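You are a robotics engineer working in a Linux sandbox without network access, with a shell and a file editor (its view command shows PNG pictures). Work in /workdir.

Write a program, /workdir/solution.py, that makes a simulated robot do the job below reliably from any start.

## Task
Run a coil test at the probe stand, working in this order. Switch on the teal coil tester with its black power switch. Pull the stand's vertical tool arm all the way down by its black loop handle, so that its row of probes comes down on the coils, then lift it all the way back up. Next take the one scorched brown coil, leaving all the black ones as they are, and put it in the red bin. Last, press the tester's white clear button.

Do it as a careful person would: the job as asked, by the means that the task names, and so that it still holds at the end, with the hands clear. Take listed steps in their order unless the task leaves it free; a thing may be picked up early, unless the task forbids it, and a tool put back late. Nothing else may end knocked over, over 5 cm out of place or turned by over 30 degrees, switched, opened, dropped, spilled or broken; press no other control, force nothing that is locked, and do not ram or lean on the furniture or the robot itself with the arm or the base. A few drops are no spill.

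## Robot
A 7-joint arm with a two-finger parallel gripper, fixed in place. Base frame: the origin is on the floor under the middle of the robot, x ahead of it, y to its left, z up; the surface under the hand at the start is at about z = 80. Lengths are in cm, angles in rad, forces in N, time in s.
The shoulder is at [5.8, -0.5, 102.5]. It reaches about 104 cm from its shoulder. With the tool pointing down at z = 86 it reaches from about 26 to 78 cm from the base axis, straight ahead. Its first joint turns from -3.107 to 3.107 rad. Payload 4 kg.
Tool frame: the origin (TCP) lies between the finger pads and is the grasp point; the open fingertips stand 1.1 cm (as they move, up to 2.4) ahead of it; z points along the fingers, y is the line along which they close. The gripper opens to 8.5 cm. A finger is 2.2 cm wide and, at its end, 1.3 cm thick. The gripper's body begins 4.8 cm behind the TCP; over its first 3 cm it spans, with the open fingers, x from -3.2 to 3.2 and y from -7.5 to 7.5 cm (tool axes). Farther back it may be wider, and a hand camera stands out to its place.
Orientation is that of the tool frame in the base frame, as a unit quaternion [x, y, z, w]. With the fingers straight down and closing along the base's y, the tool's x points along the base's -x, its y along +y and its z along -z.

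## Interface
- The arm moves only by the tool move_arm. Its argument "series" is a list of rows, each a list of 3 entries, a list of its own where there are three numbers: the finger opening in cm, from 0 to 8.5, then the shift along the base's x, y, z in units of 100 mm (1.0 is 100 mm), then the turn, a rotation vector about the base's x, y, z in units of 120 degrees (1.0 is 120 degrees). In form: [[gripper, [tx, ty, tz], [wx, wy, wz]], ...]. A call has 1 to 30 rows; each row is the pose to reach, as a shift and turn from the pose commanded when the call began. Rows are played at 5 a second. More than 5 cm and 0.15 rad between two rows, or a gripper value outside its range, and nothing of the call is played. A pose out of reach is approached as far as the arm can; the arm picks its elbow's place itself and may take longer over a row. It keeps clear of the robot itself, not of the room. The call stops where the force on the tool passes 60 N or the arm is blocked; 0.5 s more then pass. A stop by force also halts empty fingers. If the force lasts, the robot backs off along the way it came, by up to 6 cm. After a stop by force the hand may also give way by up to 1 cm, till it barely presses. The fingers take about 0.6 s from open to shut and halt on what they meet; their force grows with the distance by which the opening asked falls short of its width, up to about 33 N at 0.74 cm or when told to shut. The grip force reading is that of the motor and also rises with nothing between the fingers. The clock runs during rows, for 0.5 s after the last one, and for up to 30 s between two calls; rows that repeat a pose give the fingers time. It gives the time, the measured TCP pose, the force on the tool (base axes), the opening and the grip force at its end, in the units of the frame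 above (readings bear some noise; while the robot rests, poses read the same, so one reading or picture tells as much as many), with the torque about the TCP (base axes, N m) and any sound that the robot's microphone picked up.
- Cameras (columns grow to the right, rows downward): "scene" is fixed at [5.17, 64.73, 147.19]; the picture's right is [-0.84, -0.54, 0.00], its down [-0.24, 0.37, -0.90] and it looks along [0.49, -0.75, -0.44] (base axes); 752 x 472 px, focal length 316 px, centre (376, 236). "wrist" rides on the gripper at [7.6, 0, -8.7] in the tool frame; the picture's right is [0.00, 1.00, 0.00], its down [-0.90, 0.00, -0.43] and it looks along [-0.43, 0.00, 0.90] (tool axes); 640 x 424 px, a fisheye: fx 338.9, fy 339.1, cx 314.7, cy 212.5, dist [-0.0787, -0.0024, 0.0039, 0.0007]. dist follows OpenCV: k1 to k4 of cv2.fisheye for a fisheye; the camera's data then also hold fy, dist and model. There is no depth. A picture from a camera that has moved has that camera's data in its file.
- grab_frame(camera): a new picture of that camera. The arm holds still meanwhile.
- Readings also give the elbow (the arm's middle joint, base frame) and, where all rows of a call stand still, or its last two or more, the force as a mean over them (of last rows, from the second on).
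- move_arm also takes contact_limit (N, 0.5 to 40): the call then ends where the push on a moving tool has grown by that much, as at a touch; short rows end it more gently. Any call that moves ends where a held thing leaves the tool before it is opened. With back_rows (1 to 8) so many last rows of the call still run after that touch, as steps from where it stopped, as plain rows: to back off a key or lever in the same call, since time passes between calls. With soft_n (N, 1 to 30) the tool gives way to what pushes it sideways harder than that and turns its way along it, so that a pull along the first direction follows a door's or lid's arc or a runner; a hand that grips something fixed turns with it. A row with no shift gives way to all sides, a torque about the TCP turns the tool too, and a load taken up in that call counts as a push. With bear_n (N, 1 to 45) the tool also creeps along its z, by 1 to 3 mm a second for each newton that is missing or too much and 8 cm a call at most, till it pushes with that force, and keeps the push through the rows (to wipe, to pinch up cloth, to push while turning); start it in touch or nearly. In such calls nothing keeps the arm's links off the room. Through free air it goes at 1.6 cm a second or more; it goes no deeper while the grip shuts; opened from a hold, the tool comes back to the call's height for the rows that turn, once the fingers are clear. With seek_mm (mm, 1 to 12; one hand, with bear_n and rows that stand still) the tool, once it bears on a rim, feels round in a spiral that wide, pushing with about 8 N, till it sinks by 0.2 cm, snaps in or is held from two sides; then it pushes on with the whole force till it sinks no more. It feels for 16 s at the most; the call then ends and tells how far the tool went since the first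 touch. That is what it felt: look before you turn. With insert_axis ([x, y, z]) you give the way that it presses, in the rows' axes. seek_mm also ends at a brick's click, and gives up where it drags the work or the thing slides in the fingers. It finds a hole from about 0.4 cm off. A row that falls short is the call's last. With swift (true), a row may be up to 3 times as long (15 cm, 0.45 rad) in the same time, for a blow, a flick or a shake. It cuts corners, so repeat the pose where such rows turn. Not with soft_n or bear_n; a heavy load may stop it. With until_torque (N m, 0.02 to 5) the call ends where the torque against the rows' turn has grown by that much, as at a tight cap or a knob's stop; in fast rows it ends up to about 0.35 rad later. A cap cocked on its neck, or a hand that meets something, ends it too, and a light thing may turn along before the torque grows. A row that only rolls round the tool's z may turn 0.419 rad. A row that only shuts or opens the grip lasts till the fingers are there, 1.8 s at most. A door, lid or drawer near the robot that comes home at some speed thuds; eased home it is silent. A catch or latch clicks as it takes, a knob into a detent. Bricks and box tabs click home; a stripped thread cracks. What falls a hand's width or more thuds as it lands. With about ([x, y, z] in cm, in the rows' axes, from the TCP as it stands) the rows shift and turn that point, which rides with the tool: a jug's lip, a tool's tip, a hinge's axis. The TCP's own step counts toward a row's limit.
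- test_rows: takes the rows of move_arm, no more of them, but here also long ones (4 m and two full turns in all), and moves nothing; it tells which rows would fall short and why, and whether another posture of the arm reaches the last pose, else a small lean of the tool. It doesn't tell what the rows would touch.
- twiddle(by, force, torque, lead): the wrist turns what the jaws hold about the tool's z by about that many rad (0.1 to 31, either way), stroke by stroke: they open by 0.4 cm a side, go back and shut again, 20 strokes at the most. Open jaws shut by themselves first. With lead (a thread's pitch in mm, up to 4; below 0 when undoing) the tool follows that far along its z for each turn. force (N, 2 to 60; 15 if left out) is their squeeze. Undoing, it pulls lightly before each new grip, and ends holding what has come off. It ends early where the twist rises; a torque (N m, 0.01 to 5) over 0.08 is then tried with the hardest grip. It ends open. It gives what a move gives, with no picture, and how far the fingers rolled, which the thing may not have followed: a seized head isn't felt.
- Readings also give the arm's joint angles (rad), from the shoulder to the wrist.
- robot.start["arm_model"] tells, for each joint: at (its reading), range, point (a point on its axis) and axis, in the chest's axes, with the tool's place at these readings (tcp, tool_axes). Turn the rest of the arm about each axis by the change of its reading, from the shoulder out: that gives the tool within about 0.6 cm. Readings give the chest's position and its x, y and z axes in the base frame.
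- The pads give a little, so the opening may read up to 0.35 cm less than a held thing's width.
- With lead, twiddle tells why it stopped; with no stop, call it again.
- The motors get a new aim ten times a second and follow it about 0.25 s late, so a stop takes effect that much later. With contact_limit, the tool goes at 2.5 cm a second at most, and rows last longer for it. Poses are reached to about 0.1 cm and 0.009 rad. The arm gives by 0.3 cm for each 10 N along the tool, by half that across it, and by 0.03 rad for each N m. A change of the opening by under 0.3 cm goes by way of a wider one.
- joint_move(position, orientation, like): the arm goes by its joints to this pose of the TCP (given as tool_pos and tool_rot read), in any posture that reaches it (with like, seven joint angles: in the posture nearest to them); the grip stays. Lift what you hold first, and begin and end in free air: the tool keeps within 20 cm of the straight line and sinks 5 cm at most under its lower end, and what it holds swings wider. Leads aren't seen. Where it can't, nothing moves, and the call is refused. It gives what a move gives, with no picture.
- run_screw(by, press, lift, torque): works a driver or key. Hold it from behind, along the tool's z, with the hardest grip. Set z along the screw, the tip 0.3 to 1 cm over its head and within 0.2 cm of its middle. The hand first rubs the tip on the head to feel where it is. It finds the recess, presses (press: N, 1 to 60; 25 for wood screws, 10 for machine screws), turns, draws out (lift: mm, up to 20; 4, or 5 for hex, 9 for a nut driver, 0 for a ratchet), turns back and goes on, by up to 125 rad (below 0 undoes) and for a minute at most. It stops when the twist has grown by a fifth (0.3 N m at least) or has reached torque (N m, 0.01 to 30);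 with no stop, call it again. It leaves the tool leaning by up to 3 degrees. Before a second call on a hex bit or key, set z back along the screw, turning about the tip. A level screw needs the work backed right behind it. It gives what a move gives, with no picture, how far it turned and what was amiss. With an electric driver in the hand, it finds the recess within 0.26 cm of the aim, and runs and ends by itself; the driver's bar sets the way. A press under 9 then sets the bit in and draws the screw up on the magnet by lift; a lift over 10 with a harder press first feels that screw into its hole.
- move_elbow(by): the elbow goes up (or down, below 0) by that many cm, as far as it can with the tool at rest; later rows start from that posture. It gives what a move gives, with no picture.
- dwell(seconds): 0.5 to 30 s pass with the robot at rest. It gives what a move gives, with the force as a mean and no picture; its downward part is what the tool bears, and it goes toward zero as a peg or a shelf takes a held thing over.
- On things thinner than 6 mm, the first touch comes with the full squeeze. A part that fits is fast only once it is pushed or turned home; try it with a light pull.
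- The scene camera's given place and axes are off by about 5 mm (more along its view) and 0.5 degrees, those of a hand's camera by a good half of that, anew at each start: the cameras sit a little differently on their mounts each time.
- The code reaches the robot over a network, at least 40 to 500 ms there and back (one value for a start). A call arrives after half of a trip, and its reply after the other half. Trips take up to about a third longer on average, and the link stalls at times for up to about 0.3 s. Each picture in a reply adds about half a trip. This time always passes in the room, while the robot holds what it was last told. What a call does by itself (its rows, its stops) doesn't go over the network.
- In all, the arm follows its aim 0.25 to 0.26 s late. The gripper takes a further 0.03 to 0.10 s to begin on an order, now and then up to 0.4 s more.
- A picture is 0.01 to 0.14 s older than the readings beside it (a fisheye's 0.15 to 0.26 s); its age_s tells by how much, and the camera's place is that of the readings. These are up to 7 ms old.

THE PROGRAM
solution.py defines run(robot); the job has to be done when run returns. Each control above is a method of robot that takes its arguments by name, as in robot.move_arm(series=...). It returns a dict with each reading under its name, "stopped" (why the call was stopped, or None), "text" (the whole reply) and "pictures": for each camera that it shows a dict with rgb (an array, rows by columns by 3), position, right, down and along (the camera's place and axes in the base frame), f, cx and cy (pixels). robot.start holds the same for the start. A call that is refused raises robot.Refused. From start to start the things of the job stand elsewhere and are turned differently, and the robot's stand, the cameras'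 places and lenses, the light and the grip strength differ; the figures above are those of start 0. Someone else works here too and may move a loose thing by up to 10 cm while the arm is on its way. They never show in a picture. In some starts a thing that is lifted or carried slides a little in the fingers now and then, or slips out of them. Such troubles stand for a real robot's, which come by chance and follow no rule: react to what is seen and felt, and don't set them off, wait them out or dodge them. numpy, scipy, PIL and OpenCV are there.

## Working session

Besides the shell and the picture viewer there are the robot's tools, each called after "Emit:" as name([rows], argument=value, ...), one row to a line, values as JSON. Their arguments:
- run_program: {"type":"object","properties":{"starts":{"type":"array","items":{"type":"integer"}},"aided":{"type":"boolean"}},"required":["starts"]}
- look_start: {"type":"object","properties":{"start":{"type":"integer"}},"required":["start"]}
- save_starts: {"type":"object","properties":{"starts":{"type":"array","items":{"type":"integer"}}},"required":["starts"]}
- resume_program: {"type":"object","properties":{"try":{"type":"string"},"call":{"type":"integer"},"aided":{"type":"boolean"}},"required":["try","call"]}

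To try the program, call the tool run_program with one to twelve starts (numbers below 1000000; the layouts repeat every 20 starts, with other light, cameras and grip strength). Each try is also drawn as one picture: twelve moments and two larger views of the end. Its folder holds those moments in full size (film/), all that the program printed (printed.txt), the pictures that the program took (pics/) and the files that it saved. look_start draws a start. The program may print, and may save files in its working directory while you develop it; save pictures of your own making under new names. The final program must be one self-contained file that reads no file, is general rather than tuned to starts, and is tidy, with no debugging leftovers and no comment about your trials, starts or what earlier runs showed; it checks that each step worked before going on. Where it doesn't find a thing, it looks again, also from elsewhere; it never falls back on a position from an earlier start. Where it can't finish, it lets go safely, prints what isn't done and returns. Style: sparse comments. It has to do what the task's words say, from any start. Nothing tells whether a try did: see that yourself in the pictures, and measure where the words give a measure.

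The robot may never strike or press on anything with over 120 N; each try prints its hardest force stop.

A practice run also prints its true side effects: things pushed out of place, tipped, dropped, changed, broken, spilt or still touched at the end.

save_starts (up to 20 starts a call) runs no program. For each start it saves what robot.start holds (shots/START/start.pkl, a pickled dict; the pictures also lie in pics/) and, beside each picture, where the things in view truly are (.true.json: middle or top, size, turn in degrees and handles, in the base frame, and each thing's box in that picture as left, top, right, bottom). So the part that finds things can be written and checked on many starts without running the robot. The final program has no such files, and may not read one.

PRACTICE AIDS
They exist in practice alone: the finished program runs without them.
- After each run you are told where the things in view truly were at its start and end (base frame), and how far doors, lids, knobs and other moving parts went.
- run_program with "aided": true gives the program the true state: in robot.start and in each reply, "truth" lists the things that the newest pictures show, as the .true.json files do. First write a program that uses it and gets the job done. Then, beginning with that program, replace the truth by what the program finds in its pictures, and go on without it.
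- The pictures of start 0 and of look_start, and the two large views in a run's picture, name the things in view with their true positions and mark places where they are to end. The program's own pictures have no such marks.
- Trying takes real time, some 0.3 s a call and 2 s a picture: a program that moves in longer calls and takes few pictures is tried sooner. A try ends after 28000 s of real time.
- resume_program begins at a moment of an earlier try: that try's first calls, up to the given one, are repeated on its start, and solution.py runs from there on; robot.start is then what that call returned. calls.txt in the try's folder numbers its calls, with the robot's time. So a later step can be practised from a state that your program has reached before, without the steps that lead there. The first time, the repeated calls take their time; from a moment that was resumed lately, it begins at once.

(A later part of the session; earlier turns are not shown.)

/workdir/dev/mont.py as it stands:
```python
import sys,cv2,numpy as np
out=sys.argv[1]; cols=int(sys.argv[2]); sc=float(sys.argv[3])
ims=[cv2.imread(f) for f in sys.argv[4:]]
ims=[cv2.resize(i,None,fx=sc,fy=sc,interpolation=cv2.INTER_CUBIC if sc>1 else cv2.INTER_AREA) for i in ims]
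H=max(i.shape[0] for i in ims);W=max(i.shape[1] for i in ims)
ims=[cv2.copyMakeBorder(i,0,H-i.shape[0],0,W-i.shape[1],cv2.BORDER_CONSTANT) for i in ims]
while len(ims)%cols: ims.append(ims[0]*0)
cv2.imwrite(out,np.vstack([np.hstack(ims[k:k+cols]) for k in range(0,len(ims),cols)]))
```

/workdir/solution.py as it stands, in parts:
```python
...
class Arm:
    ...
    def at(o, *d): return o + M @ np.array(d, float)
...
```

View /workdir/v/a.png

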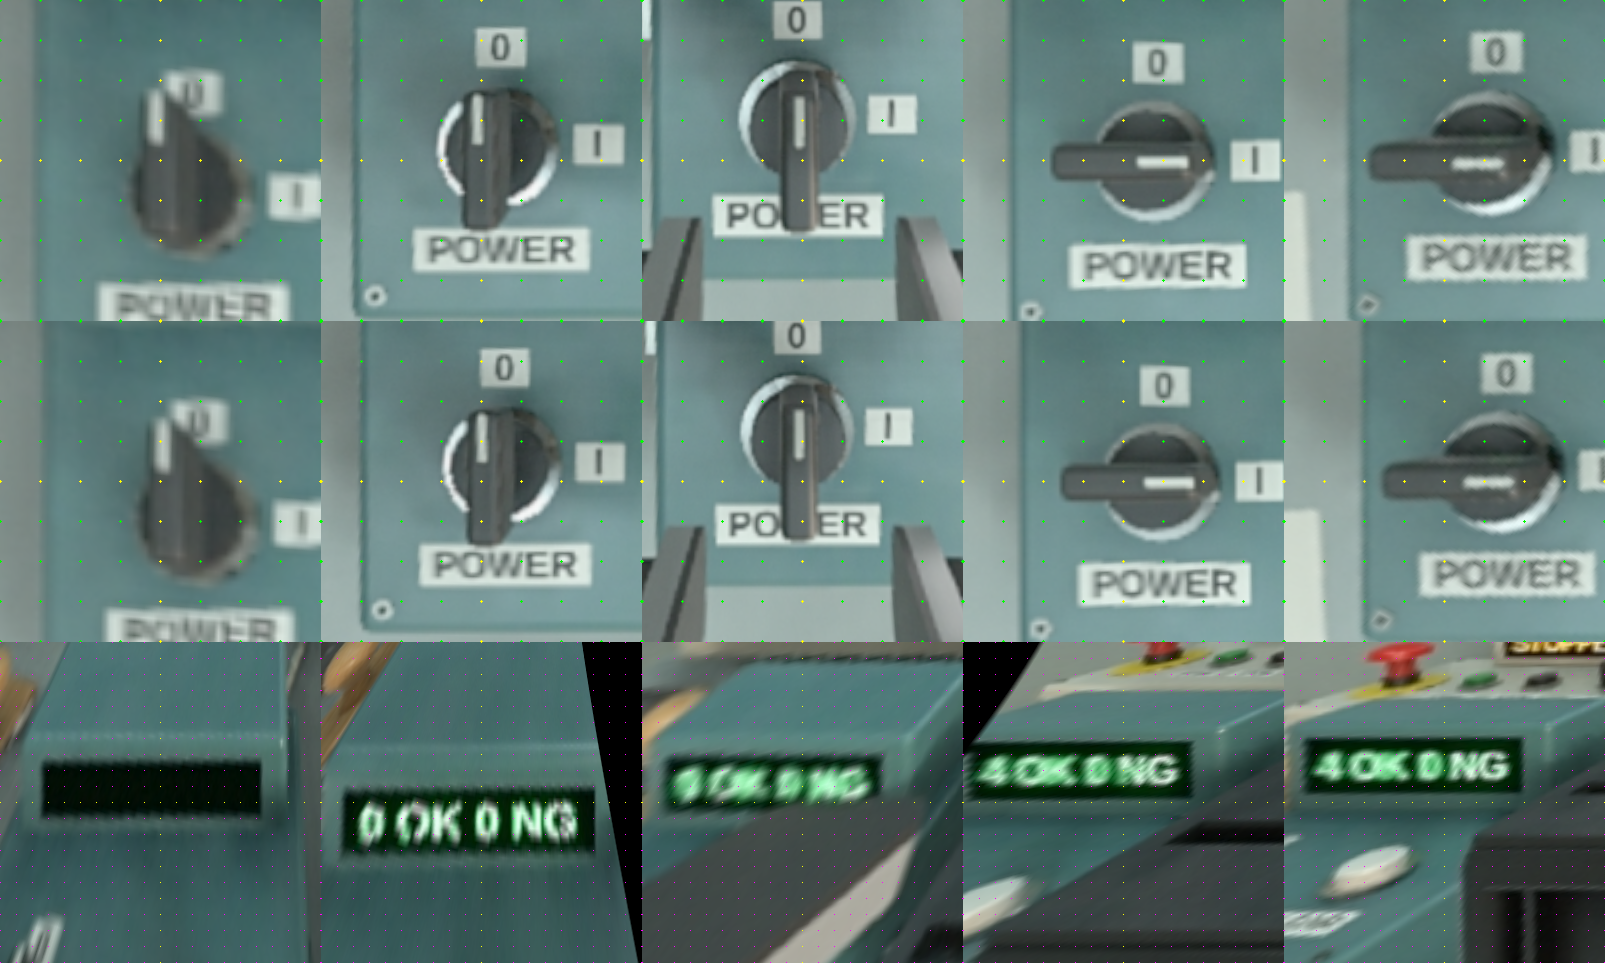

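```bash
cd /workdir; cat > dev/main.py <<'EOF'
"""Coil test: tester on, probe arm down and up, scorched coil into the red bin, clear button.

Lengths are in cm and angles in degrees. Frames of things have x pointing away from
the operator, y to the left and z up.
"""
import cv2
import numpy as np
from scipy.optimize import least_squares, minimize
from scipy.spatial.transform import Rotation as Rot

BENCH_Z = 80.0
UP = np.array([0.0, 0.0, 1.0])
DOWNWARD = np.diag([-1.0, 1.0, -1.0])
TIP = 2.4  # shut fingertips ahead of the TCP

# The tester, measured from the point of its top panel midway between the two controls.
PANEL_HEIGHT = 6.5
KNOB = np.array([0.0, 4.5, 3.3])
BUTTON = np.array([0.0, -4.5, 1.1])
DISPLAY = np.array([5.3, 0.0, 2.9])
LABELS = np.array([(-3.0, 4.5, 1.2, 5.0), (-2.6, -4.5, 1.2, 4.4), (0.0, 1.7, 1.15, 1.4), (2.8, 4.5, 1.15, 1.4)])

# The probe stand: where to begin looking for it beside the tester, and its handle.
HANDLE_FROM_TESTER = np.array([0.0, -30.0, 29.5])
HANDLE_RADIUS, HANDLE_HALF_WIDTH, HANDLE_BEND = 0.9, 5.4, 1.4
STROKE = 11.4

TRAY_HEIGHT = 12.2
BIN_RIM, BIN_FOOT, BIN_HEIGHT = (7.0, 5.0), (6.6, 4.6), 5.0


class NotDone(Exception):
    """A step could not be finished."""


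# ---------------------------------------------------------------- geometry

def unit(v):
    return v / (np.linalg.norm(v, axis=-1, keepdims=True) + 1e-12)


def wrap(angle):
    return (angle + 180) % 360 - 180


def bearing(v):
    return float(np.degrees(np.arctan2(v[1], v[0])))


def heading(angle):
    return np.array([np.cos(np.radians(angle)), np.sin(np.radians(angle)), 0.0])


def rot_z(angle):
    return Rot.from_euler("z", angle, degrees=True).as_matrix()


def grid(half_x, half_y, step):
    xs, ys = (step * np.arange(-round(h / step), round(h / step) + 1) for h in (half_x, half_y))
    return np.stack(np.meshgrid(xs, ys, [0.0], indexing="ij"), -1)[:, :, 0]


def attitude(lean, towards, spin):
    """Tool attitude: spun about the vertical from fingers-down, then leant towards a bearing."""
    return np.append(lean * heading(towards)[:2], spin)


def tool_axes(att):
    return Rot.from_rotvec([att[1], -att[0], 0], degrees=True).as_matrix() @ rot_z(att[2]) @ DOWNWARD


def attitude_of(axes, near_spin):
    att = attitude(np.degrees(np.arccos(np.clip(-axes[2, 2], -1, 1))), bearing(axes[:, 2]), 0.0)
    x = tool_axes(att).T @ axes[:, 0]
    att[2] = near_spin + wrap(-bearing(x) - near_spin)
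    return att


class Frame:
    def __init__(self, origin, yaw):
        self.origin, self.yaw, self.axes = np.array(origin, float), float(yaw), rot_z(yaw)

    def out(self, local):
        return self.origin + np.asarray(local, float) @ self.axes.T

    def into(self, point):
        return (np.asarray(point, float) - self.origin) @ self.axes


class View:
    """A picture with its camera; mount is a shift and turn of the camera in its own axes."""

    def __init__(self, picture, mount=np.zeros(6)):
        self.rgb = np.asarray(picture["rgb"])[..., :3].astype(np.float32)
        self.focal = np.array([picture["f"], picture.get("fy", picture["f"])], float)
        self.centre = np.array([picture["cx"], picture["cy"]], float)
        self.dist = picture["dist"] if picture.get("model") == "fisheye" else None
        self.given_position = np.array(picture["position"], float)
        self.given_axes = np.array([picture[k] for k in ("right", "down", "along")], float)
        self.set_mount(mount)

    def set_mount(self, mount):
        self.position = self.given_position + mount[:3] @ self.given_axes
        self.axes = Rot.from_rotvec(mount[3:], degrees=True).as_matrix() @ self.given_axes

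    def bend(self, angle):
        return 1 + sum(k * angle ** (2 * i + 2) for i, k in enumerate(self.dist))

    def project(self, points):
        q = (np.asarray(points, float) - self.position) @ self.axes.T
        r = np.hypot(q[..., 0], q[..., 1]) + 1e-9
        angle = np.minimum(np.arctan2(r, q[..., 2]), 1.5)
        reach = np.tan(angle) if self.dist is None else angle * self.bend(angle)
        return self.centre + self.focal * q[..., :2] * (reach / r)[..., None]

    def rays(self, pixels):
        xy = (np.asarray(pixels, float) - self.centre) / self.focal
        r = np.linalg.norm(xy, axis=-1) + 1e-9
        angle = np.arctan(r)
        if self.dist is not None:
            for _ in range(12):
                angle = r / self.bend(angle)
        return np.concatenate([xy * (np.sin(angle) / r)[..., None], np.cos(angle)[..., None]], -1) @ self.axes

    def on_level(self, pixels, z):
        d = self.rays(pixels)
        return self.position + d * ((z - self.position[2]) / np.minimum(d[..., 2], -1e-3))[..., None]

    def sample(self, points, image=None):
        """The picture (or a map made from it) at a two-dimensional array of points."""
        uv = self.project(points).astype(np.float32)
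        return cv2.remap(self.rgb if image is None else image, uv[..., 0], uv[..., 1], cv2.INTER_LINEAR)

    def shade(self, blur=0.7):
        return cv2.GaussianBlur(np.log(self.rgb.mean(-1) + 10), (0, 0), blur)

    def hues(self):
        """Log ratios of red to green and of green to blue, and red itself."""
        red, green, blue = np.moveaxis(cv2.GaussianBlur(self.rgb, (0, 0), 0.8) + 3, -1, 0)
        return np.log(red / green), np.log(green / blue), red


# ---------------------------------------------------------------- seeing the tester

def panel_pattern(points):
    x, y = points[..., 0], points[..., 1]
    shade = np.zeros(x.shape, np.float32)
    for cx, cy, sx, sy in LABELS:
        shade[(abs(x - cx) < sx / 2) & (abs(y - cy) < sy / 2)] = 0.7
    shade[np.hypot(x - BUTTON[0], y - BUTTON[1]) < 1.4] = 1.0
    shade[np.hypot(x - KNOB[0], y - KNOB[1]) < 1.6] = -0.8
    return shade


def match_panel(view, places, yaws, span, step):
    """Best correlation with the tester's top panel within span of the places: (score, frame)."""
    planes = np.concatenate([grid(9 + span, 9 + span, step) + p for p in places])
    shade = cv2.GaussianBlur(view.sample(planes, view.shade()), (0, 0), 0.7) - 4
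    patch = grid(9, 9, step)
    half = len(patch) // 2
    best = (0.0, None)
    for yaw in yaws:
        local = patch @ rot_z(yaw)
        inside = ((abs(local[..., 0]) < 4.4) & (abs(local[..., 1]) < 8.0)).astype(np.float32)
        pattern = cv2.GaussianBlur(panel_pattern(local), (0, 0), 1.0)
        pattern = (pattern - pattern[inside > 0].mean()) * inside
        fit, total, squares = (cv2.matchTemplate(a, b, cv2.TM_CCORR)
                               for a, b in ((shade, pattern), (shade, inside), (shade ** 2, inside)))
        spread = np.maximum(squares - total ** 2 / inside.sum(), 0.005 * inside.sum())
        score = fit / np.sqrt(spread) / np.linalg.norm(pattern)
        i, j = np.unravel_index(score.argmax(), score.shape)
        if score[i, j] > best[0]:
            best = (float(score[i, j]), Frame(planes[i + half, j + half], yaw))
    return best


def find_tester(view):
    plane = grid(115, 115, 1.0) + (BENCH_Z + PANEL_HEIGHT) * UP
    red, green, blue = np.moveaxis(view.sample(plane) + 4, -1, 0)
    teal = np.clip(np.log(np.minimum(green, blue) / red), 0, 0.6) * (blue < 1.35 * green) * (green > 25)
    share = cv2.blur(teal, (11, 11))
    places = []
    for _ in range(5):
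        i, j = np.unravel_index(share.argmax(), share.shape)
        places.append(plane[i, j])
        cv2.circle(share, (int(j), int(i)), 14, 0, -1)
    return match_panel(view, places, range(-180, 180, 5), 14, 0.4)


def read_labels(view, frame):
    """Pixels of the middles of those labels that are wholly in sight, by label number."""
    plane = grid(6.5, 10, 0.05)
    red = cv2.GaussianBlur(view.sample(frame.out(plane))[..., 0], (0, 0), 1.0)
    found = {}
    for n, (cx, cy, sx, sy) in enumerate(LABELS):
        edge = np.maximum(abs(plane[..., 0] - cx) - sx / 2, abs(plane[..., 1] - cy) - sy / 2)
        paper, paint = np.percentile(red[edge < 0], 80), np.median(red[(edge > 0.2) & (edge < 0.5)])
        count, ids = cv2.connectedComponents(((red > 0.6 * paint + 0.4 * paper) & (edge < 0.7)).astype(np.uint8))
        own = [k for k in range(1, count) if (edge[ids == k] < 0.1).mean() > 0.5]
        spots = plane[np.isin(ids, own)][:, :2].astype(np.float32)
        if paper < 1.3 * paint or len(spots) < 50:
            continue
        m = cv2.moments(cv2.convexHull(spots))
        if abs(np.ptp(spots, axis=0) - (sx, sy)).max() < 0.35 and m["m00"] > 0.8 * sx * sy:
            found[n] = view.project(frame.out([m["m10"] / m["m00"], m["m01"] / m["m00"], 0]))
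    return found


def fit_tester(sightings, frame):
    """Tester frame and hand camera mount from labels in several views, and the misfit in pixels."""
    def misfit(x):
        guess = Frame(frame.origin + x[6:9], frame.yaw + x[9])
        errors = []
        for view, labels in sightings:
            view.set_mount(x[:6])
            errors += [view.project(guess.out([*LABELS[n, :2], 0])) - pixel for n, pixel in labels.items()]
        return np.concatenate([np.ravel(errors) / 0.3, x[:3] / 0.25, x[3:6] / 0.4, x[6:] / 10])

    fit = least_squares(misfit, np.zeros(10), loss="soft_l1")
    error = 0.3 * np.median(abs(misfit(fit.x)[:-10]))
    return Frame(frame.origin + fit.x[6:9], frame.yaw + fit.x[9]), fit.x[:6], error


def knob_turn(view, tester):
    """How far the power switch's white pointer stands clockwise from off, or None."""
    turns = np.arange(-20, 112, 2.0)
    along = np.array([heading(-t) for t in turns])[:, None]
    line = KNOB + along * np.linspace(0.7, 1.4, 8)[:, None]
    side = 0.33 * np.cross(UP, along)
    shade = view.shade()
    mark, left, right = (view.sample(tester.out(line + s * side), shade).mean(1) for s in (0, 1, -1))
    contrast = mark - np.maximum(left, right)
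    return float(turns[contrast.argmax()]) if contrast.max() > 0.2 else None


def display_face(view, tester):
    face = grid(1.5, 6.3, 0.1)[..., ::-1] + DISPLAY
    return view.sample(tester.out(face))


def display_lit(view, tester):
    green = display_face(view, tester)[..., 1]
    return np.percentile(green, 92) > 110 and np.percentile(green, 25) < 70


# ---------------------------------------------------------------- seeing the handle

def handle_line():
    """Points along the middle of the loop handle's tube, and its direction there."""
    straight = HANDLE_HALF_WIDTH - HANDLE_BEND
    points = [(0, y, 0) for y in np.linspace(-straight, straight, 13)]
    tangents = [(0, 1, 0)] * len(points)
    for side in (-1, 1):
        for a in np.radians([22, 45, 68, 90]):
            points.append((HANDLE_BEND * (1 - np.cos(a)), side * (straight + HANDLE_BEND * np.sin(a)), 0))
            tangents.append((np.sin(a), side * np.cos(a), 0))
        for x in (2.5, 3.5, 4.5):
            points.append((x, side * HANDLE_HALF_WIDTH, 0))
            tangents.append((1, 0, 0))
    return np.array(points), np.array(tangents)


def handle_contrast(views, shades, origins, yaw, margin):
    """For each place of the handle, how well its outline parts dark from light in each view."""
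    points, tangents = (a @ rot_z(yaw).T for a in handle_line())
    line = origins[:, None] + points
    scores = []
    for view, shade in zip(views, shades):
        across = unit(np.cross(tangents, line - view.position))
        steps = [view.sample(line + side * (HANDLE_RADIUS + margin) * across, shade)
                 - view.sample(line + side * (HANDLE_RADIUS - margin) * across, shade) for side in (-1, 1)]
        scores.append(np.tanh(np.array(steps) / 0.5).mean((0, 2)))
    return np.array(scores)


def find_handle(views, guess, span):
    """The handle's frame within span (x, y, z) of a guess, and its worst contrast in the views."""
    offsets = np.stack(np.meshgrid(*(np.arange(-s, s + 0.1, 0.5) for s in span)), -1).reshape(-1, 3)
    origins = guess.out(offsets)
    shades = [v.shade(1.5) for v in views]
    scores = np.concatenate([handle_contrast(views, shades, origins[k:k + 8000], guess.yaw, 0.5).sum(0)
                             for k in range(0, len(origins), 8000)])
    x = np.append(origins[scores.argmax()], guess.yaw)
    for margin, blur in ((0.35, 2.0), (0.15, 1.2)):
        shades = [v.shade(blur) for v in views]
        x = minimize(lambda p: 0.002 * (p[3] - guess.yaw) ** 2 - handle_contrast(views, shades, p[None, :3], p[3], margin).sum(),
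                     x, method="Nelder-Mead",
                     options={"initial_simplex": x + np.vstack([np.zeros(4), np.diag([0.4, 0.3, 0.3, 1.5])]),
                              "xatol": 0.01, "fatol": 1e-4}).x
    return Frame(x[:3], x[3]), float(handle_contrast(views, shades, x[None, :3], x[3], 0.3).min())


# ---------------------------------------------------------------- seeing the coil and the bin

class Blob:
    """A brown patch: the ray through its middle, its long direction and its size as angles."""

    def __init__(self, view, pixels):
        self.view = view
        hull = cv2.convexHull(pixels.astype(np.float32))
        m = cv2.moments(hull)
        self.pixel = np.array([m["m10"], m["m01"]]) / m["m00"]
        self.ray = view.rays(self.pixel)
        rays = view.rays(pixels)
        directions = np.linalg.svd(rays - rays.mean(0), full_matrices=False)[2]
        self.direction = directions[0]
        self.length, self.width = np.ptp(rays @ directions[:2].T, axis=0) + 1 / view.focal[0]

    def fits(self, point):
        """Whether the coil's ring would look like this at that point."""
        distance = (point - self.view.position) @ self.ray
        return 1.2 < self.length * distance < 3.9 and 0.35 < self.width * distance < 2.4


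def brown_blobs(view):
    warm, yellow, red = view.hues()
    mask = (warm > 0.22) & (warm < 0.95) & (yellow > 0.18) & (yellow > 0.5 * warm) & (red > 25)
    mask = cv2.morphologyEx(mask.astype(np.uint8), cv2.MORPH_OPEN, np.ones((3, 3), np.uint8))
    count, ids, stats, _ = cv2.connectedComponentsWithStats(mask)
    return [Blob(view, np.argwhere(ids == k)[:, ::-1]) for k in range(1, count)
            if 15 <= stats[k, cv2.CC_STAT_AREA] <= 4000 and np.median(warm[ids == k]) > 0.33]


def crossing(blobs, weights=None):
    """The point nearest to the blobs' rays, and its largest distance from one."""
    normals = [np.eye(3) - np.outer(b.ray, b.ray) for b in blobs]
    weights = np.ones(len(blobs)) if weights is None else weights
    point = np.linalg.solve(sum(w * n for w, n in zip(weights, normals)) + 1e-9 * np.eye(3),
                            sum(w * n @ b.view.position for w, n, b in zip(weights, normals, blobs)))
    return point, max(np.linalg.norm(n @ (point - b.view.position)) for n, b in zip(normals, blobs))


def blob_at(view, point, tolerance):
    def miss(blob):
        return np.linalg.norm(np.cross(blob.ray, point - view.position))

    return min((b for b in brown_blobs(view) if b.fits(point) and miss(b) < tolerance), key=miss, default=None)


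def find_rings(first, second):
    """Places where two views agree on a brown ring, best first, each with its two blobs."""
    found = []
    others = brown_blobs(second)
    for a in brown_blobs(first):
        for b in others:
            point, miss = crossing([a, b])
            if miss < 0.4 and a.fits(point) and b.fits(point) and -0.5 < point[2] - BENCH_Z < TRAY_HEIGHT + 7:
                found.append((miss, point, [a, b]))
    return [(point, blobs) for _, point, blobs in sorted(found, key=lambda f: f[0])]


def bin_corners(frame):
    return frame.out([(sx * x, sy * y, z) for (x, y), z in ((BIN_RIM, BIN_HEIGHT), (BIN_FOOT, 0.0))
                      for sx, sy in ((1, 1), (-1, 1), (-1, -1), (1, -1))])


def red_mask(view):
    warm, yellow, red = view.hues()
    return ((warm > 0.35) & (yellow < 0.55 * warm) & (red > 30)).astype(np.uint8)


def find_bin(view, bench_z):
    """The red patch whose outline is most like the bin's: (frame, misfit), or (None, inf)."""
    rim_z = bench_z + BIN_HEIGHT
    mask = cv2.morphologyEx(red_mask(view), cv2.MORPH_CLOSE, np.ones((5, 5), np.uint8))
    directions = np.array([heading(a) for a in range(0, 360, 10)]).T
    best = (None, np.inf)
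    for contour in cv2.findContours(mask, cv2.RETR_EXTERNAL, cv2.CHAIN_APPROX_NONE)[0]:
        if cv2.contourArea(contour) < 80:
            continue
        outline = view.on_level(contour[:, 0], rim_z)
        middle = (outline.max(0) + outline.min(0)) / 2
        if np.linalg.norm(middle[:2]) > 110 or not 8 < np.ptp(outline, axis=0).max() < 35:
            continue
        extent = (outline @ directions).max(0)

        def misfit(x):
            rays = bin_corners(Frame([x[0], x[1], bench_z], x[2])) - view.position
            corners = view.position + rays * ((rim_z - view.position[2]) / rays[:, 2:])
            return (corners @ directions).max(0) - extent

        for yaw in (0, 45, 90, 135):
            fit = least_squares(misfit, [middle[0], middle[1], yaw], loss="soft_l1", f_scale=0.3, x_scale=[1, 1, 10])
            error = float(np.sqrt(np.mean(fit.fun ** 2)))
            if error < best[1]:
                best = (Frame([fit.x[0], fit.x[1], bench_z], fit.x[2]), error)
    return best


# ---------------------------------------------------------------- the arm

class Arm:
    """Moves to absolute poses, keeping count of the pose last commanded."""

    def __init__(self, robot):
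        self.robot = robot
        start = robot.start
        self.read(start)
        joints = np.array(start["arm_model"]["point"], float)
        self.shoulder = joints[1] + start["chest position"]
        self.stretch = np.linalg.norm(joints[3] - joints[1]) + np.linalg.norm(joints[5] - joints[3])
        self.hand_length = np.linalg.norm(start["arm_model"]["tcp"] - joints[5])
        self.grip = 8.5
        self.pos = self.at.copy()
        self.att = attitude_of(self.axes, self.azimuth(self.at) + 180 + np.degrees(start["joint angles"][6]))
        camera = start["pictures"]["wrist"]
        self.camera_place = (np.array(camera["position"]) - self.at) @ self.axes
        self.camera_along = np.array(camera["along"]) @ self.axes
        self.mount = np.zeros(6)

    def read(self, reply):
        self.at = np.array(reply["tool_pos"], float)
        self.axes = Rot.from_quat(reply["tool_rot"]).as_matrix()
        self.force = np.array(reply.get("mean force", reply["contact_force"]), float)
        self.width = reply["grip_width"]
        self.clicked = any(line.startswith("heard") and "click" in line for line in reply["text"].splitlines())

    def azimuth(self, point):
        return bearing(point - self.shoulder)

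    def reaches(self, pos, att, spare=1.5):
        wrist = pos - self.hand_length * tool_axes(att)[:, 2]
        return 28 < np.linalg.norm(wrist - self.shoulder) < self.stretch - spare

    def upright(self, pos, spin, least=0):
        """The attitude with the least outward lean in which the arm reaches pos with ease."""
        options = [attitude(lean, self.azimuth(pos), spin) for lean in range(least, 56)]
        return next((att for att in options if self.reaches(pos, att)), options[0])

    def move(self, pos=None, att=None, grip=None, step=4.0, turn=7.5, hold=0, **limits):
        """A straight move; returns why it stopped early, or None."""
        goal = np.concatenate([self.pos if pos is None else pos, self.att if att is None else att])
        here = np.concatenate([self.pos, self.att])
        self.grip = self.grip if grip is None else float(np.clip(grip, 0, 8.5))
        change = goal - here
        angle = np.linalg.norm(change[3:5]) + abs(change[5])
        count = max(1, int(np.ceil(max(np.linalg.norm(change[:3]) / step, angle / turn))))
        way = [here + change * k / count for k in range(1, count + 1)] + [goal] * hold
        size = int(np.clip(150 * count / (angle + 1), 1, 30))
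        for k in range(0, len(way), size):
            axes = tool_axes(self.att)
            rows = [[self.grip, ((pose[:3] - self.pos) / 10).tolist(),
                     (Rot.from_matrix(tool_axes(pose[3:]) @ axes.T).as_rotvec(degrees=True) / 120).tolist()]
                    for pose in way[k:k + size]]
            reply = self.robot.move_arm(series=rows, **limits)
            self.read(reply)
            if reply["stopped"]:
                self.take_as_commanded()
                return reply["stopped"]
            self.pos, self.att = np.split(way[k:k + size][-1].copy(), 2)
        return None

    def take_as_commanded(self):
        self.pos, self.att = self.at.copy(), attitude_of(self.axes, self.att[2])

    def off_by(self, pos, att):
        return np.linalg.norm(self.at - pos), np.degrees(Rot.from_matrix(tool_axes(att) @ self.axes.T).magnitude())

    def travel(self, pos=None, att=None, **options):
        """A move through free air that has to arrive."""
        pos = self.pos if pos is None else pos
        att = self.att if att is None else att
        for _ in range(3):
            why = self.move(pos, att, **options)
            shift, turn = self.off_by(pos, att)
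            if shift < 0.5 and turn < 1.5:
                return
            if why and np.linalg.norm(self.force) > 12:
                break
            self.move(hold=1)
            self.take_as_commanded()
        if shift > 2 or turn > 6:
            raise NotDone(f"the arm did not get to {np.round(pos, 1)} ({why})")

    def set_grip(self, grip):
        self.move(grip=grip, hold=3)

    def look(self, camera="wrist"):
        reply = self.robot.grab_frame(camera=camera)
        return View(reply["pictures"][camera], self.mount if camera == "wrist" else np.zeros(6))

    def look_from(self, pos, att=None, grip=None):
        self.travel(pos, att, grip=grip, hold=2)
        return self.look()

    def facing(self, target, att, distance):
        """Where the TCP must be for the hand camera to look straight at a target."""
        return target - tool_axes(att) @ (self.camera_place + distance * self.camera_along)


# ---------------------------------------------------------------- the job

class Job:
    def __init__(self, robot):
        self.arm = Arm(robot)
        self.first_views = [View(robot.start["pictures"][name]) for name in ("wrist", "scene")]
        self.home = self.arm.pos.copy()
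        self.tester = self.handle = self.bin = None
        self.bench_z = BENCH_Z

    def survey(self, first_azimuth):
        """Views of the bench from high up, going outward from one bearing."""
        for change in (0, -40, 40, -80, 80):
            azimuth = float(np.clip(first_azimuth + change, -110, 110))
            while abs(azimuth - bearing(self.arm.pos)) > 45:
                self.go_high(bearing(self.arm.pos) + 40 * np.sign(azimuth - bearing(self.arm.pos)))
            self.go_high(azimuth)
            yield self.arm.look()

    def go_high(self, azimuth):
        pos = np.linalg.norm(self.home[:2]) * heading(azimuth) + self.home[2] * UP
        self.arm.travel(pos, attitude(15, azimuth, self.arm.azimuth(pos) + 25), hold=2)

    # ---- power switch

    def tester_guesses(self):
        for view in self.first_views:
            score, frame = find_tester(view)
            if score > 0.7:
                yield frame
        for view in self.survey(bearing(self.home)):
            score, frame = find_tester(view)
            if score > 0.65:
                yield frame

    def measure_tester(self, frame):
        """Look at the tester from several sides, which also shows how the hand camera sits."""
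        arm = self.arm
        azimuth = arm.azimuth(frame.origin)
        sightings = []
        for lean, spin, distance in ((30, 20, 27), (8, 25, 21), (15, 100, 21), (25, 180, 18)):
            att = attitude(lean, azimuth, azimuth + spin)
            while lean < 40 and not arm.reaches(arm.facing(frame.origin, att, distance), att):
                lean += 2
                att = attitude(lean, azimuth, azimuth + spin)
            view = arm.look_from(arm.facing(frame.origin, att, distance), att)
            score, seen = match_panel(view, [frame.origin], frame.yaw + np.arange(-6, 7, 1.5), 4, 0.2)
            if score < 0.45 and not sightings:
                return False
            frame = seen if score > 0.55 else frame
            sightings.append((view, read_labels(view, frame)))
        if sum(len(labels) >= 2 for _, labels in sightings) < 3:
            return False
        self.tester, arm.mount, error = fit_tester(sightings, frame)
        self.bench_z = self.tester.origin[2] - PANEL_HEIGHT
        return error < 1.0

    def view_display(self):
        target = self.tester.out(DISPLAY)
        azimuth = self.arm.azimuth(target)
        att = attitude(25, azimuth, azimuth + 25)
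        return self.arm.look_from(self.arm.facing(target, att, 30), att)

    def switch_on(self):
        if not any(self.measure_tester(frame) for frame in self.tester_guesses()):
            raise NotDone("the tester was not found")
        arm, tester = self.arm, self.tester
        top = tester.out(KNOB)
        hold, above = top + (TIP - 1.7) * UP, top + (TIP + 1.5) * UP
        # A slight lean keeps the finger links off the display housing.
        off = arm.upright(above, tester.yaw + 180, least=6)
        along = tool_axes(off)[:, 2]
        hold = top - 0.85 * UP - (TIP - 0.85) * along
        for _ in range(3):
            turned = knob_turn(arm.look_from(hold - 5 * along, off, grip=3.0), tester)
            if turned is None:
                continue
            turned = 0 if abs(turned) < 12 else turned
            arm.travel(att=off - [0, 0, turned], grip=2.4)
            if not arm.move(hold, step=1.0, contact_limit=8):
                arm.set_grip(0)
                if 0.5 < arm.width < 1.6:
                    arm.move(att=off - [0, 0, 93], turn=4, hold=1, until_torque=0.6)
                arm.set_grip(arm.width + 0.7)
            arm.move(hold - 4 * along, step=1.5)
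            turned = knob_turn(arm.look(), tester)
            arm.travel(hold - 5 * along + 3 * UP - 6 * tester.axes[:, 0], attitude(20, arm.azimuth(top), arm.att[2]))
            if display_lit(self.view_display(), tester) and (turned is None or turned > 75):
                return
        raise NotDone("the tester's display did not light up")

    # ---- probe arm

    def locate_handle(self, guess, span):
        arm = self.arm
        for aside in (0, -7, 7):
            front = Frame(guess.out([0, aside, 0]), guess.yaw)
            spin = max(guess.yaw, arm.azimuth(guess.origin) + 10)
            views = [arm.look_from(front.out([-16, 2, 2]), attitude(58, guess.yaw, spin), grip=8.5),
                     arm.look_from(front.out([-14, 0, 5]), attitude(60, guess.yaw, guess.yaw + 90))]
            frame, contrast = find_handle(views, front, span)
            if contrast > 0.3:
                return frame, views
        raise NotDone("the probe arm's handle was not found")

    def slide(self, direction, push, distance):
        """Take the handle up (+1) or down (-1), easing into its end stop; True if it is there."""
        arm = self.arm
        begin = arm.at[2]
        if distance > 2.5:
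            arm.move(arm.pos + direction * (distance - 1.5) * UP, step=0.5, contact_limit=30)
        while arm.width > 1.0 and abs(arm.at[2] - begin) < distance + 4:
            before = arm.at[2]
            arm.move(arm.pos + direction * 0.5 * UP, step=0.17, hold=2, contact_limit=30)
            resistance = -direction * arm.force[2]
            if resistance > push and abs(arm.at[2] - before) < 0.15 or resistance > 2 * push:
                return arm.width > 1.0
        return False

    def work_probe_arm(self):
        arm = self.arm
        guess = Frame(self.tester.out(HANDLE_FROM_TESTER), self.tester.yaw)
        self.handle, views = self.locate_handle(guess, (6, 6, 5))
        handle, was_down = self.handle, False
        for _ in range(3):
            att = attitude(60, handle.yaw, handle.yaw + 90)
            along = tool_axes(att)[:, 2]
            close = arm.look_from(handle.origin - 7 * along, att, grip=4.5)
            handle, _ = find_handle(views + [close], handle, (0.5, 0.5, 0.5))
            if not arm.move(handle.origin, step=1.0, contact_limit=8):
                arm.set_grip(0)
            if 1.2 < arm.width < 2.4:
                level = arm.at[2] + self.handle.origin[2] - handle.origin[2]
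                if not was_down:
                    stopped = self.slide(-1, 16, arm.at[2] - (level - STROKE))
                    was_down = stopped and level - arm.at[2] > STROKE - 0.8
                self.slide(1, 8, level - arm.at[2])
                arm.move(np.append(arm.pos[:2], arm.at[2]), step=0.4, hold=1)
            arm.set_grip(4.5)
            arm.move(arm.pos - 9 * along, step=2.0)
            guess = Frame(np.append(handle.origin[:2], arm.pos[2] + 9 * along[2]), handle.yaw)
            handle, views = self.locate_handle(guess, (2, 2, 3))
            if was_down and handle.origin[2] > self.handle.origin[2] - 0.4:
                return
        raise NotDone("the probe arm is not back up" if was_down else "the probe arm did not go all the way down")

    # ---- coil

    def locate_bin(self):
        frame, error = find_bin(self.arm.look("scene"), self.bench_z)
        if error > 1.0:
            frame, error = find_bin(self.first_views[0], self.bench_z)
        if error > 1.0:
            found = (find_bin(view, self.bench_z) for view in self.survey(bearing(self.arm.pos)))
            frame = next((f for f, e in found if e < 1.0), None)
        if frame is None:
            raise NotDone("the red bin was not found")
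        self.bin = frame

    def take_coil(self):
        arm, stand = self.arm, self.handle
        att = attitude(50, stand.yaw, stand.yaw)
        along = tool_axes(att)[:, 2]
        row = np.append(stand.out([7, 0, 0])[:2], self.bench_z + TRAY_HEIGHT + 3.8)
        side = stand.axes[:, 1]
        views = [arm.look_from(row - 18 * along + y * side, att) for y in (0, -9)]
        rings = find_rings(*views)
        ring, blobs = rings[0]
        print("rings", [np.round(stand.into(r), 2) for r, _ in rings])
        for y in (-6, 6):
            blobs.append(blob_at(arm.look_from(ring - 10 * along + y * side), ring, 1.5))
        blobs = blobs[2:]
        ring, miss = crossing(blobs)
        grasp = np.array([0.7, 0, 0.25]) @ stand.axes.T - TIP * along
        blobs.append(blob_at(arm.look_from(ring + grasp - 4 * along, grip=2.6), ring, 1.0))
        ring, miss = crossing(blobs, [1, 1, 4])
        print("ring", ring, miss)
        self.ring = ring
        arm.move(ring + grasp, step=1.0, contact_limit=4)
        arm.set_grip(0)
        arm.move(arm.pos + [-0.6, 0, 2.8] @ stand.axes.T, step=0.5)
        arm.move(arm.pos + [-10, 0, 1.5] @ stand.axes.T, step=2)
        arm.move(arm.pos + [-9, 0, 2] @ stand.axes.T, step=3)

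    def bin_coil(self):
        arm = self.arm
        self.locate_bin()
        self.take_coil()
        middle = np.array([1.5, 2.0, 4.0])
        for height in (20, 11, 3.6):
            for _ in range(3):
                target = self.bin.origin + height * UP
                spin = max(self.handle.yaw, arm.azimuth(target) + 20)
                att = arm.upright(target + 4 * UP, spin)
                view = arm.look_from(target - tool_axes(att) @ middle, att)
                frame, error = find_bin(view, self.bench_z)
                print("bin", frame and (frame.origin, frame.yaw), error)
                if frame is None or height < 5:
                    break
                moved = np.linalg.norm(frame.origin - self.bin.origin)
                self.bin = frame
                if moved < 1.5:
                    break
        arm.set_grip(3)
        view = arm.look_from(arm.pos + 12 * UP, grip=8.5)
        print("in bin", [np.round(self.bin.into(view.on_level(b.pixel, self.bench_z + 1.3)), 1) for b in brown_blobs(view)])

    # ---- clear button

    def press_clear(self):
        arm, tester = self.arm, self.tester
        top = tester.out(BUTTON)
        for _ in range(3):
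            att = arm.upright(top + (TIP + 1.5) * UP, arm.azimuth(top) + 25)
            along = tool_axes(att)[:, 2]
            touch = top - TIP * along
            self.view_display()
            arm.travel(touch + 5 * UP, attitude(np.linalg.norm(att[:2]) + 5, arm.azimuth(top), att[2]), grip=0)
            arm.travel(touch + UP, att, step=1.5, hold=1)
            arm.move(touch - 0.5 * UP, step=0.2, hold=2, contact_limit=10)
            clicked = arm.clicked
            while arm.force[2] < 6 and touch[2] - arm.pos[2] < 1.8:
                arm.move(arm.pos - 0.2 * UP, hold=2)
                clicked |= arm.clicked
            pressed = clicked and arm.force[2] > 4
            arm.move(touch + 2 * UP, step=1.0)
            if pressed:
                self.view_display()
                return
        raise NotDone("the clear button did not click")

    def withdraw(self):
        self.go_high(bearing(self.arm.pos))


def run(robot):
    job = Job(robot)
    steps = [("switch on the tester", job.switch_on), ("pull the probe arm down and lift it", job.work_probe_arm),
             ("put the scorched coil in the bin", job.bin_coil), ("press the clear button", job.press_clear)]
    for n, (_, step) in enumerate(steps):
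        try:
            step()
        except (NotDone, robot.Refused) as trouble:
            print(f"Stopped: {trouble}. Not done: {'; '.join(name for name, _ in steps[n:])}.")
            return
    job.withdraw()
    print("The coil test is done.")
EOF
cat > dev/debug.py <<'EOF'


# ======== debug wrapper
import time as _time
np.set_printoptions(precision=2, suppress=True, linewidth=220)
_run = run
def _fmt(v):
    if isinstance(v, Frame): return f"Frame({np.round(v.origin,2)}, {v.yaw:.1f})"
    if isinstance(v, (tuple, list)): return '(' + ', '.join(_fmt(x) for x in v) + ')'
    if isinstance(v, dict): return str(list(v))
    if isinstance(v, (float, np.floating)): return '%.2f' % v
    if isinstance(v, Blob): return 'blob%s' % np.round(v.pixel, 1)
    if isinstance(v, View): return 'view'
    return str(v)
def _wrap(name):
    f = globals()[name]
    def g(*a, **k):
        t = _time.process_time(); r = f(*a, **k); print('   ', name, _fmt(r), '[%.1fs]' % (_time.process_time() - t)); return r
    globals()[name] = g
for _n in 'find_tester match_panel read_labels fit_tester knob_turn display_lit find_handle find_bin find_rings blob_at'.split():
    if _n in globals(): _wrap(_n)
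class _Spy:
    def __init__(s, r): s.r = r; s.start = r.start; s.Refused = r.Refused; s.n = 0
    def __getattr__(s, name):
        f = getattr(s.r, name)
        def g(**k):
            rep = f(**k); s.n += 1
            if name == 'grab_frame':
                print(s.n, 'picture', k['camera'])
                for t in rep.get('truth') or []:
                    if t['name'] in ('reject bin',) or t['name'] == 'coil part' and t.get('tilt', 0) > 4: print('      truth', t['name'], t['centre'], t['yaw'], t['tilt'])
            elif 'tool_pos' in rep:
                print(s.n, 't%.1f' % rep['t'], name, len(k.get('series', [])), rep['tool_pos'], attitude_of(Rot.from_quat(rep['tool_rot']).as_matrix(), 90).round(0), 'F', rep.get('mean force', rep['contact_force']), 'Tz', rep['torque'][2], 'w', rep['grip_width'], 'q', np.round(rep['joint angles'], 2).tolist(), 'STOP ' + str(rep['stopped']) if rep['stopped'] else '',
                      *[l for l in rep['text'].split('\n') if not l.startswith(('t:', 'tool_', 'contact_f', 'torque', 'grip_w', 'finger_f', 'joint', 'elbow', 'chest', 'mean f'))])
            return rep
        return g
def run(robot):
    _run(_Spy(robot))
    print('\n' * 0 + 'END')
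EOF
cat dev/main.py dev/debug.py > solution.py; python3 -c "
import solution as s, numpy as np
for a in ([10,20,30],[-40,30,170],[0,0,-20]): print(s.attitude_of(s.tool_axes(np.array(a,float)),a[2]+50))
print(s.tool_axes(s.attitude(50,0,0)))"
```

```text
[10. 20. 30.]
[-40.  30. 170.]
[  0.   0. -20.]
[[-0.64  0.    0.77]
 [ 0.    1.    0.  ]
 [-0.77  0.   -0.64]]
```

Emit:
run_program(starts=[1])

```text
start 1: the program ran to its end; ended at 82 s after 41 calls; force stops 0; side effects: none; picture: runs/004_start1/film.png
truly, at the start (base frame, cm): tester power switch middle [69.1, -31.6, 88.1], turned to 0.0 degrees (shut 0.0, open 90.0); vertical tool arm middle [49.5, -60.6, 119.8], slid to 0.0 (shut 0.0, open 11.4); coil part middle [44.5, -65.6, 94.2], turned -135.0 degrees; reject bin middle [25.7, -55.0, 82.5], turned 125.0 degrees; tester clear button middle [62.7, -38.0, 87.1], slid to -0.0 (shut 0.0, open 0.4)
truly, at the end (base frame, cm): vertical tool arm middle [49.5, -60.6, 119.7], slid to 0.02 (shut 0.0, open 11.4); coil part middle [44.5, -65.6, 94.2], turned -135.0 degrees; reject bin middle [25.7, -55.0, 82.5], turned 125.0 degrees; tester clear button middle [62.7, -38.0, 87.1], slid to -0.0 (shut 0.0, open 0.4); third test probe middle [54.9, -56.0, 107.9], slid to -0.0 (shut 0.0, open 0.6); fourth test probe middle [53.5, -57.3, 107.9], slid to -0.0 (shut 0.0, open 0.6); second test probe middle [57.9, -53.0, 107.9], slid to -0.0 (shut 0.0, open 0.6); first test probe middle [59.2, -51.6, 107.9], slid to -0.0 (shut 0.0, open 0.6); fifth test probe middle [50.6, -60.3, 107.9], slid to -0.0 (shut 0.0, open 0.6); sixth test probe middle [49.2, -61.7, 107.9], slid to -0.0 (shut 0.0, open 0.6); seventh test probe middle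 [46.3, -64.6, 107.9], slid to -0.0 (shut 0.0, open 0.6); eighth test probe middle [44.9, -66.0, 107.9], slid to -0.0 (shut 0.0, open 0.6); ninth test probe middle [42.0, -68.9, 107.9], slid to -0.0 (shut 0.0, open 0.6); tenth test probe middle [40.6, -70.3, 107.9], slid to -0.0 (shut 0.0, open 0.6); coil part middle [53.5, -57.3, 94.1], turned -135.0 degrees; coil part middle [57.9, -53.0, 94.1], turned -135.0 degrees
truly, parts that move: tester power switch turns from 0 (shut) to 90 (open) degrees: 0 at the start, 0 to 90 on the way, 90 at the end; vertical tool arm slides from 0 (shut) to 114 (open) mm: 0 at the start, 0 to 0.2 on the way, 0.2 at the end; tester clear button slides from 0 (shut) to 4 (open) mm: -0 at the start, -0 to -0 on the way, -0 at the end; third test probe slides from 0 (shut) to 6 (open) mm: -0 at the start, -0 to -0 on the way, -0 at the end; fourth test probe slides from 0 (shut) to 6 (open) mm: -0 at the start, -0 to -0 on the way, -0 at the end; fifth test probe slides from 0 (shut) to 6 (open) mm: -0 at the start, -0 to -0 on the way, -0 at the end; first test probe slides from 0 (shut) to 6 (open) mm: -0 at the start, -0 to -0 on the way, -0 at the end; second test probe slides from 0 (shut) to 6 (open) mm: -0 at the start, -0 to -0 on the way, -0 at the end
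 45.] F [0.27, 0.0, -0.06] Tz -0.01 w 8.55 q [-0.74, -0.06, 0.46, 1.89, -0.89, 0.44, -0.5] 
24 picture wrist
    find_handle (Frame([ 47.68 -57.75 115.83], -44.3), 0.38) [1.4s]
25 t49.6 move_arm 5 [43.28, -53.54, 119.34] [ 43. -43.  45.] F [0.53, -0.71, 0.1] Tz -0.03 w 4.54 q [-0.73, 0.22, 0.46, 1.67, -1.1, 0.45, -0.4] 
26 picture wrist
    find_handle (Frame([ 47.82 -57.97 115.8 ], -43.1), 0.41) [0.6s]
27 t52.2 move_arm 8 [43.74, -53.95, 119.01] [ 43. -43.  45.] F [-0.2, 1.8, -0.2] Tz -0.01 w 4.54 q [-0.73, 0.24, 0.45, 1.66, -1.11, 0.44, -0.4] STOP stopped in row 2: the force on the tool changed by as much as was asked; the commanded pose now lies on the row's line, as far along as the tool got stopped in row 2: the force on the tool changed by as much as was asked; the commanded pose now lies on the row's line, as far along as the tool got
28 t53.8 move_arm 4 [43.74, -53.95, 119.02] [ 43. -43.  45.] F [-0.6, 0.78, -0.42] Tz -0.01 w 4.54 q [-0.73, 0.24, 0.45, 1.66, -1.11, 0.44, -0.4] 
29 t55.6 move_arm 5 [38.22, -48.51, 123.36] [ 43. -43.  45.] F [0.6, 0.2, -0.3] Tz -0.01 w 4.54 q [-0.67, 0.02, 0.51, 1.75, -0.84, 0.49, -0.6] 
30 t59.4 move_arm 15 [37.51, -45.65, 120.89] [ 42. -40. -43.] F [-0.16, -0.11, -0.28] Tz -0.01 w 8.54 q [-0.65, -0.02, 0.5, 1.82, -0.77, 0.49, -2.21] 
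31 picture wrist
32 t63.6 move_arm 15 [37.73, -48.43, 123.98] [ 44. -41.  47.] F [-0.22, 0.01, -0.16] Tz -0.01 w 8.54 q [-0.68, 0.02, 0.53, 1.71, -0.82, 0.56, -0.6] 
33 picture wrist
    find_handle (Frame([ 45.65 -58.08 117.17], -41.5), -0.02) [0.3s]
34 t68.2 move_arm 15 [32.76, -50.71, 120.97] [ 43. -39. -43.] F [-0.33, -0.3, -0.18] Tz -0.04 w 8.54 q [-0.74, 0.07, 0.66, 1.74, -1.01, 0.69, -1.91] 
35 picture wrist
36 t72.4 move_arm 15 [32.92, -53.55, 123.92] [ 44. -41.  47.] F [0.04, -0.24, 0.45] Tz -0.01 w 8.54 q [-0.85, 0.12, 0.6, 1.62, -1.02, 0.75, -0.38] 
37 picture wrist
    find_handle (Frame([ 41.5  -61.79 117.2 ], -42.8), 0.01) [0.3s]
38 t77.0 move_arm 15 [42.39, -40.5, 120.96] [ 42. -39. -43.] F [0.03, 0.34, 0.01] Tz 0.01 w 8.54 q [-0.81, -0.06, 0.11, 1.86, -0.41, 0.36, -2.66] 
39 picture wrist
40 t81.2 move_arm 15 [42.53, -43.37, 123.92] [ 44. -41.  47.] F [-0.05, 0.16, 0.33] Tz 0.02 w 8.54 q [-0.7, -0.03, 0.28, 1.76, -0.5, 0.42, -0.99] 
41 picture wrist
    find_handle (Frame([ 52.66 -55.07 119.47], -41.9), 0.11) [0.4s]
Stopped: the probe arm's handle was not found. Not done: pull the probe arm down and lift it; put the scorched coil in the bin; press the clear button.
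END
```

```bash
cd /workdir; head -n 48 runs/004_start1/printed.txt | cut -c1-250; cd runs/004_start1; ls pics | grep png; python3 ../../dev/mont.py ../../v/a.png 3 0.8 $(ls pics/*wrist.png | sed -n 2,13p)
```

```text
    match_panel (0.84, Frame([ 65.6 -35.   86.5], -45.0)) [0.3s]
    find_tester (0.84, Frame([ 65.6 -35.   86.5], -45.0)) [0.3s]
1 t3.5 move_arm 12 [55.27, -30.42, 98.19] [ 26. -15. -10.] F [0.9, -0.01, -0.67] Tz -0.01 w 8.54 q [-0.58, 0.38, -0.01, 1.74, -0.04, 0.49, -2.72] 
2 picture wrist
    match_panel (0.75, Frame([ 66.  -35.   86.5], -45.0)) [0.2s]
    read_labels [0, 1, 2, 3] [0.2s]
3 t6.5 move_arm 6 [63.36, -34.13, 96.46] [ 7. -4. -5.] F [0.64, -0.22, 0.01] Tz -0.02 w 8.54 q [-0.53, 0.84, 0.02, 0.85, -0.02, 1.32, -2.68] 
4 picture wrist
    match_panel (0.84, Frame([ 65.8 -35.   86.5], -45.0)) [0.2s]
    read_labels [0, 1, 2, 3] [0.1s]
5 t10.7 move_arm 13 [62.96, -34.97, 96.56] [13. -7. 70.] F [-0.07, -0.06, -0.37] Tz 0.01 w 8.54 q [-0.68, 0.75, -0.26, 1.06, 0.2, 1.09, -1.48] 
6 picture wrist
    match_panel (0.82, Frame([ 66.  -34.8  86.5], -45.0)) [0.2s]
    read_labels [0, 1, 2, 3] [0.1s]
7 t15.0 move_arm 14 [63.25, -33.28, 93.41] [ 22. -13. 150.] F [0.11, -0.2, -0.02] Tz 0.0 w 8.54 q [-0.84, 0.72, -0.55, 1.4, 0.57, 0.72, -0.41] 
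8 picture wrist
    match_panel (0.75, Frame([ 66.  -34.8  86.5], -45.0)) [0.2s]
    read_labels [0, 1, 2, 3] [0.1s]
    fit_tester (Frame([ 65.85 -34.84  86.52], -45.2), [ 0.1  -0.03 -0.31  0.25  0.03 -0.19], 0.12) [0.1s]
9 t18.1 move_arm 7 [68.5, -31.34, 95.34] [  5.  -3. 135.] F [-0.05, -0.01, 0.4] Tz 0.01 w 2.97 q [-0.58, 1.03, -0.49, 0.54, 0.43, 1.52, -0.46] 
10 picture wrist
    knob_turn 0.00 [0.0s]
11 t19.8 move_arm 1 [68.49, -31.36, 95.38] [  6.  -3. 135.] F [0.03, 0.13, -0.1] Tz 0.02 w 2.36 q [-0.58, 1.03, -0.49, 0.54, 0.43, 1.52, -0.46] 
12 t22.6 move_arm 6 [68.74, -31.68, 90.53] [  5.  -3. 135.] F [0.5, -0.6, 0.4] Tz 0.04 w 2.36 q [-0.6, 1.06, -0.48, 0.64, 0.43, 1.4, -0.48] 
13 t24.3 move_arm 4 [68.91, -31.52, 90.59] [  5.  -3. 135.] F [2.39, 0.82, 0.09] Tz 0.03 w 1.0 q [-0.59, 1.06, -0.48, 0.64, 0.43, 1.4, -0.48] 
14 t30.1 move_arm 25 [68.95, -31.54, 90.6] [ 4. -2. 45.] F [3.1, -1.4, -0.7] Tz 0.25 w 1.05 q [-0.53, 1.07, -0.25, 0.57, 0.23, 1.44, -1.96] STOP stopped in row 25: the torque grew by the amount asked; the commanded pose is now the measured one heard:
15 t31.9 move_arm 4 [68.94, -31.53, 90.62] [ 4. -3. 45.] F [0.55, -0.41, -0.03] Tz 0.01 w 1.7 q [-0.53, 1.05, -0.25, 0.6, 0.23, 1.42, -1.97] 
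16 t33.3 move_arm 3 [68.51, -31.35, 94.44] [ 4. -3. 45.] F [0.1, 0.1, 0.3] Tz -0.03 w 1.7 q [-0.52, 1.03, -0.24, 0.53, 0.22, 1.51, -1.96] 
17 picture wrist
    knob_turn 92.00 [0.0s]
18 t35.3 move_arm 3 [64.3, -27.14, 98.61] [ 18. -10.  45.] F [-0.3, -0.3, 0.0] Tz -0.01 w 1.7 q [-0.57, 0.61, -0.26, 1.29, 0.23, 0.91, -2.09] 
19 t38.1 move_arm 10 [58.09, -34.15, 104.17] [ 21. -14.  -6.] F [-0.14, -0.16, -0.08] Tz -0.03 w 1.7 q [-0.63, 0.46, -0.07, 1.37, 0.04, 0.87, -2.7] 
20 picture wrist
    display_lit True [0.0s]
21 t41.7 move_arm 12 [34.58, -42.93, 118.0] [ 40. -41. -45.] F [-0.48, -0.04, 0.3] Tz -0.02 w 8.55 q [-0.9, -0.09, 0.25, 1.98, -0.8, 0.39, -2.16] 
22 picture wrist
23 t45.9 move_arm 15 [34.7, -46.06, 121.05] [ 43. -43.  45.] F [0.27, 0.0, -0.06] Tz -0.01 w 8.55 q [-0.74, -0.06, 0.46, 1.89, -0.89, 0.44, -0.5] 
24 picture wrist
    find_handle (Frame([ 47.68 -57.75 115.83], -44.3), 0.38) [1.4s]
25 t49.6 move_arm 5 [43.28, -53.54, 119.34] [ 43. -43.  45.] F [0.53, -0.71, 0.1] Tz -0.03 w 4.54 q [-0.73, 0.22, 0.46, 1.67, -1.1, 0.45, -0.4] 
26 picture wrist
    find_handle (Frame([ 47.82 -57.97 115.8 ], -43.1), 0.41) [0.6s]
27 t52.2 move_arm 8 [43.74, -53.95, 119.01] [ 43. -43.  45.] F [-0.2, 1.8, -0.2] Tz -0.01 w 4.54 q [-0.73, 0.24, 0.45, 1.66, -1.11, 0.44, -0.4] STOP stopped in row 2: the force on the tool changed by as much as was asked; the commanded pose now lies 
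28 t53.8 move_arm 4 [43.74, -53.95, 119.02] [ 43. -43.  45.] F [-0.6, 0.78, -0.42] Tz -0.01 w 4.54 q [-0.73, 0.24, 0.45, 1.66, -1.11, 0.44, -0.4] 
29 t55.6 move_arm 5 [38.22, -48.51, 123.36] [ 43. -43.  45.] F [0.6, 0.2, -0.3] Tz -0.01 w 4.54 q [-0.67, 0.02, 0.51, 1.75, -0.84, 0.49, -0.6] 
30 t59.4 move_arm 15 [37.51, -45.65, 120.89] [ 42. -40. -43.] F [-0.16, -0.11, -0.28] Tz -0.01 w 8.54 q [-0.65, -0.02, 0.5, 1.82, -0.77, 0.49, -2.21] 
31 picture wrist
32 t63.6 move_arm 15 [37.73, -48.43, 123.98] [ 44. -41.  47.] F [-0.22, 0.01, -0.16] Tz -0.01 w 8.54 q [-0.68, 0.02, 0.53, 1.71, -0.82, 0.56, -0.6] 
000_scene.png
000_wrist.png
002_wrist.png
005_wrist.png
007_wrist.png
010_wrist.png
012_wrist.png
021_wrist.png
025_wrist.png
028_wrist.png
030_wrist.png
033_wrist.png
039_wrist.png
042_wrist.png
044_wrist.png
047_wrist.png
049_wrist.png
052_wrist.png
```

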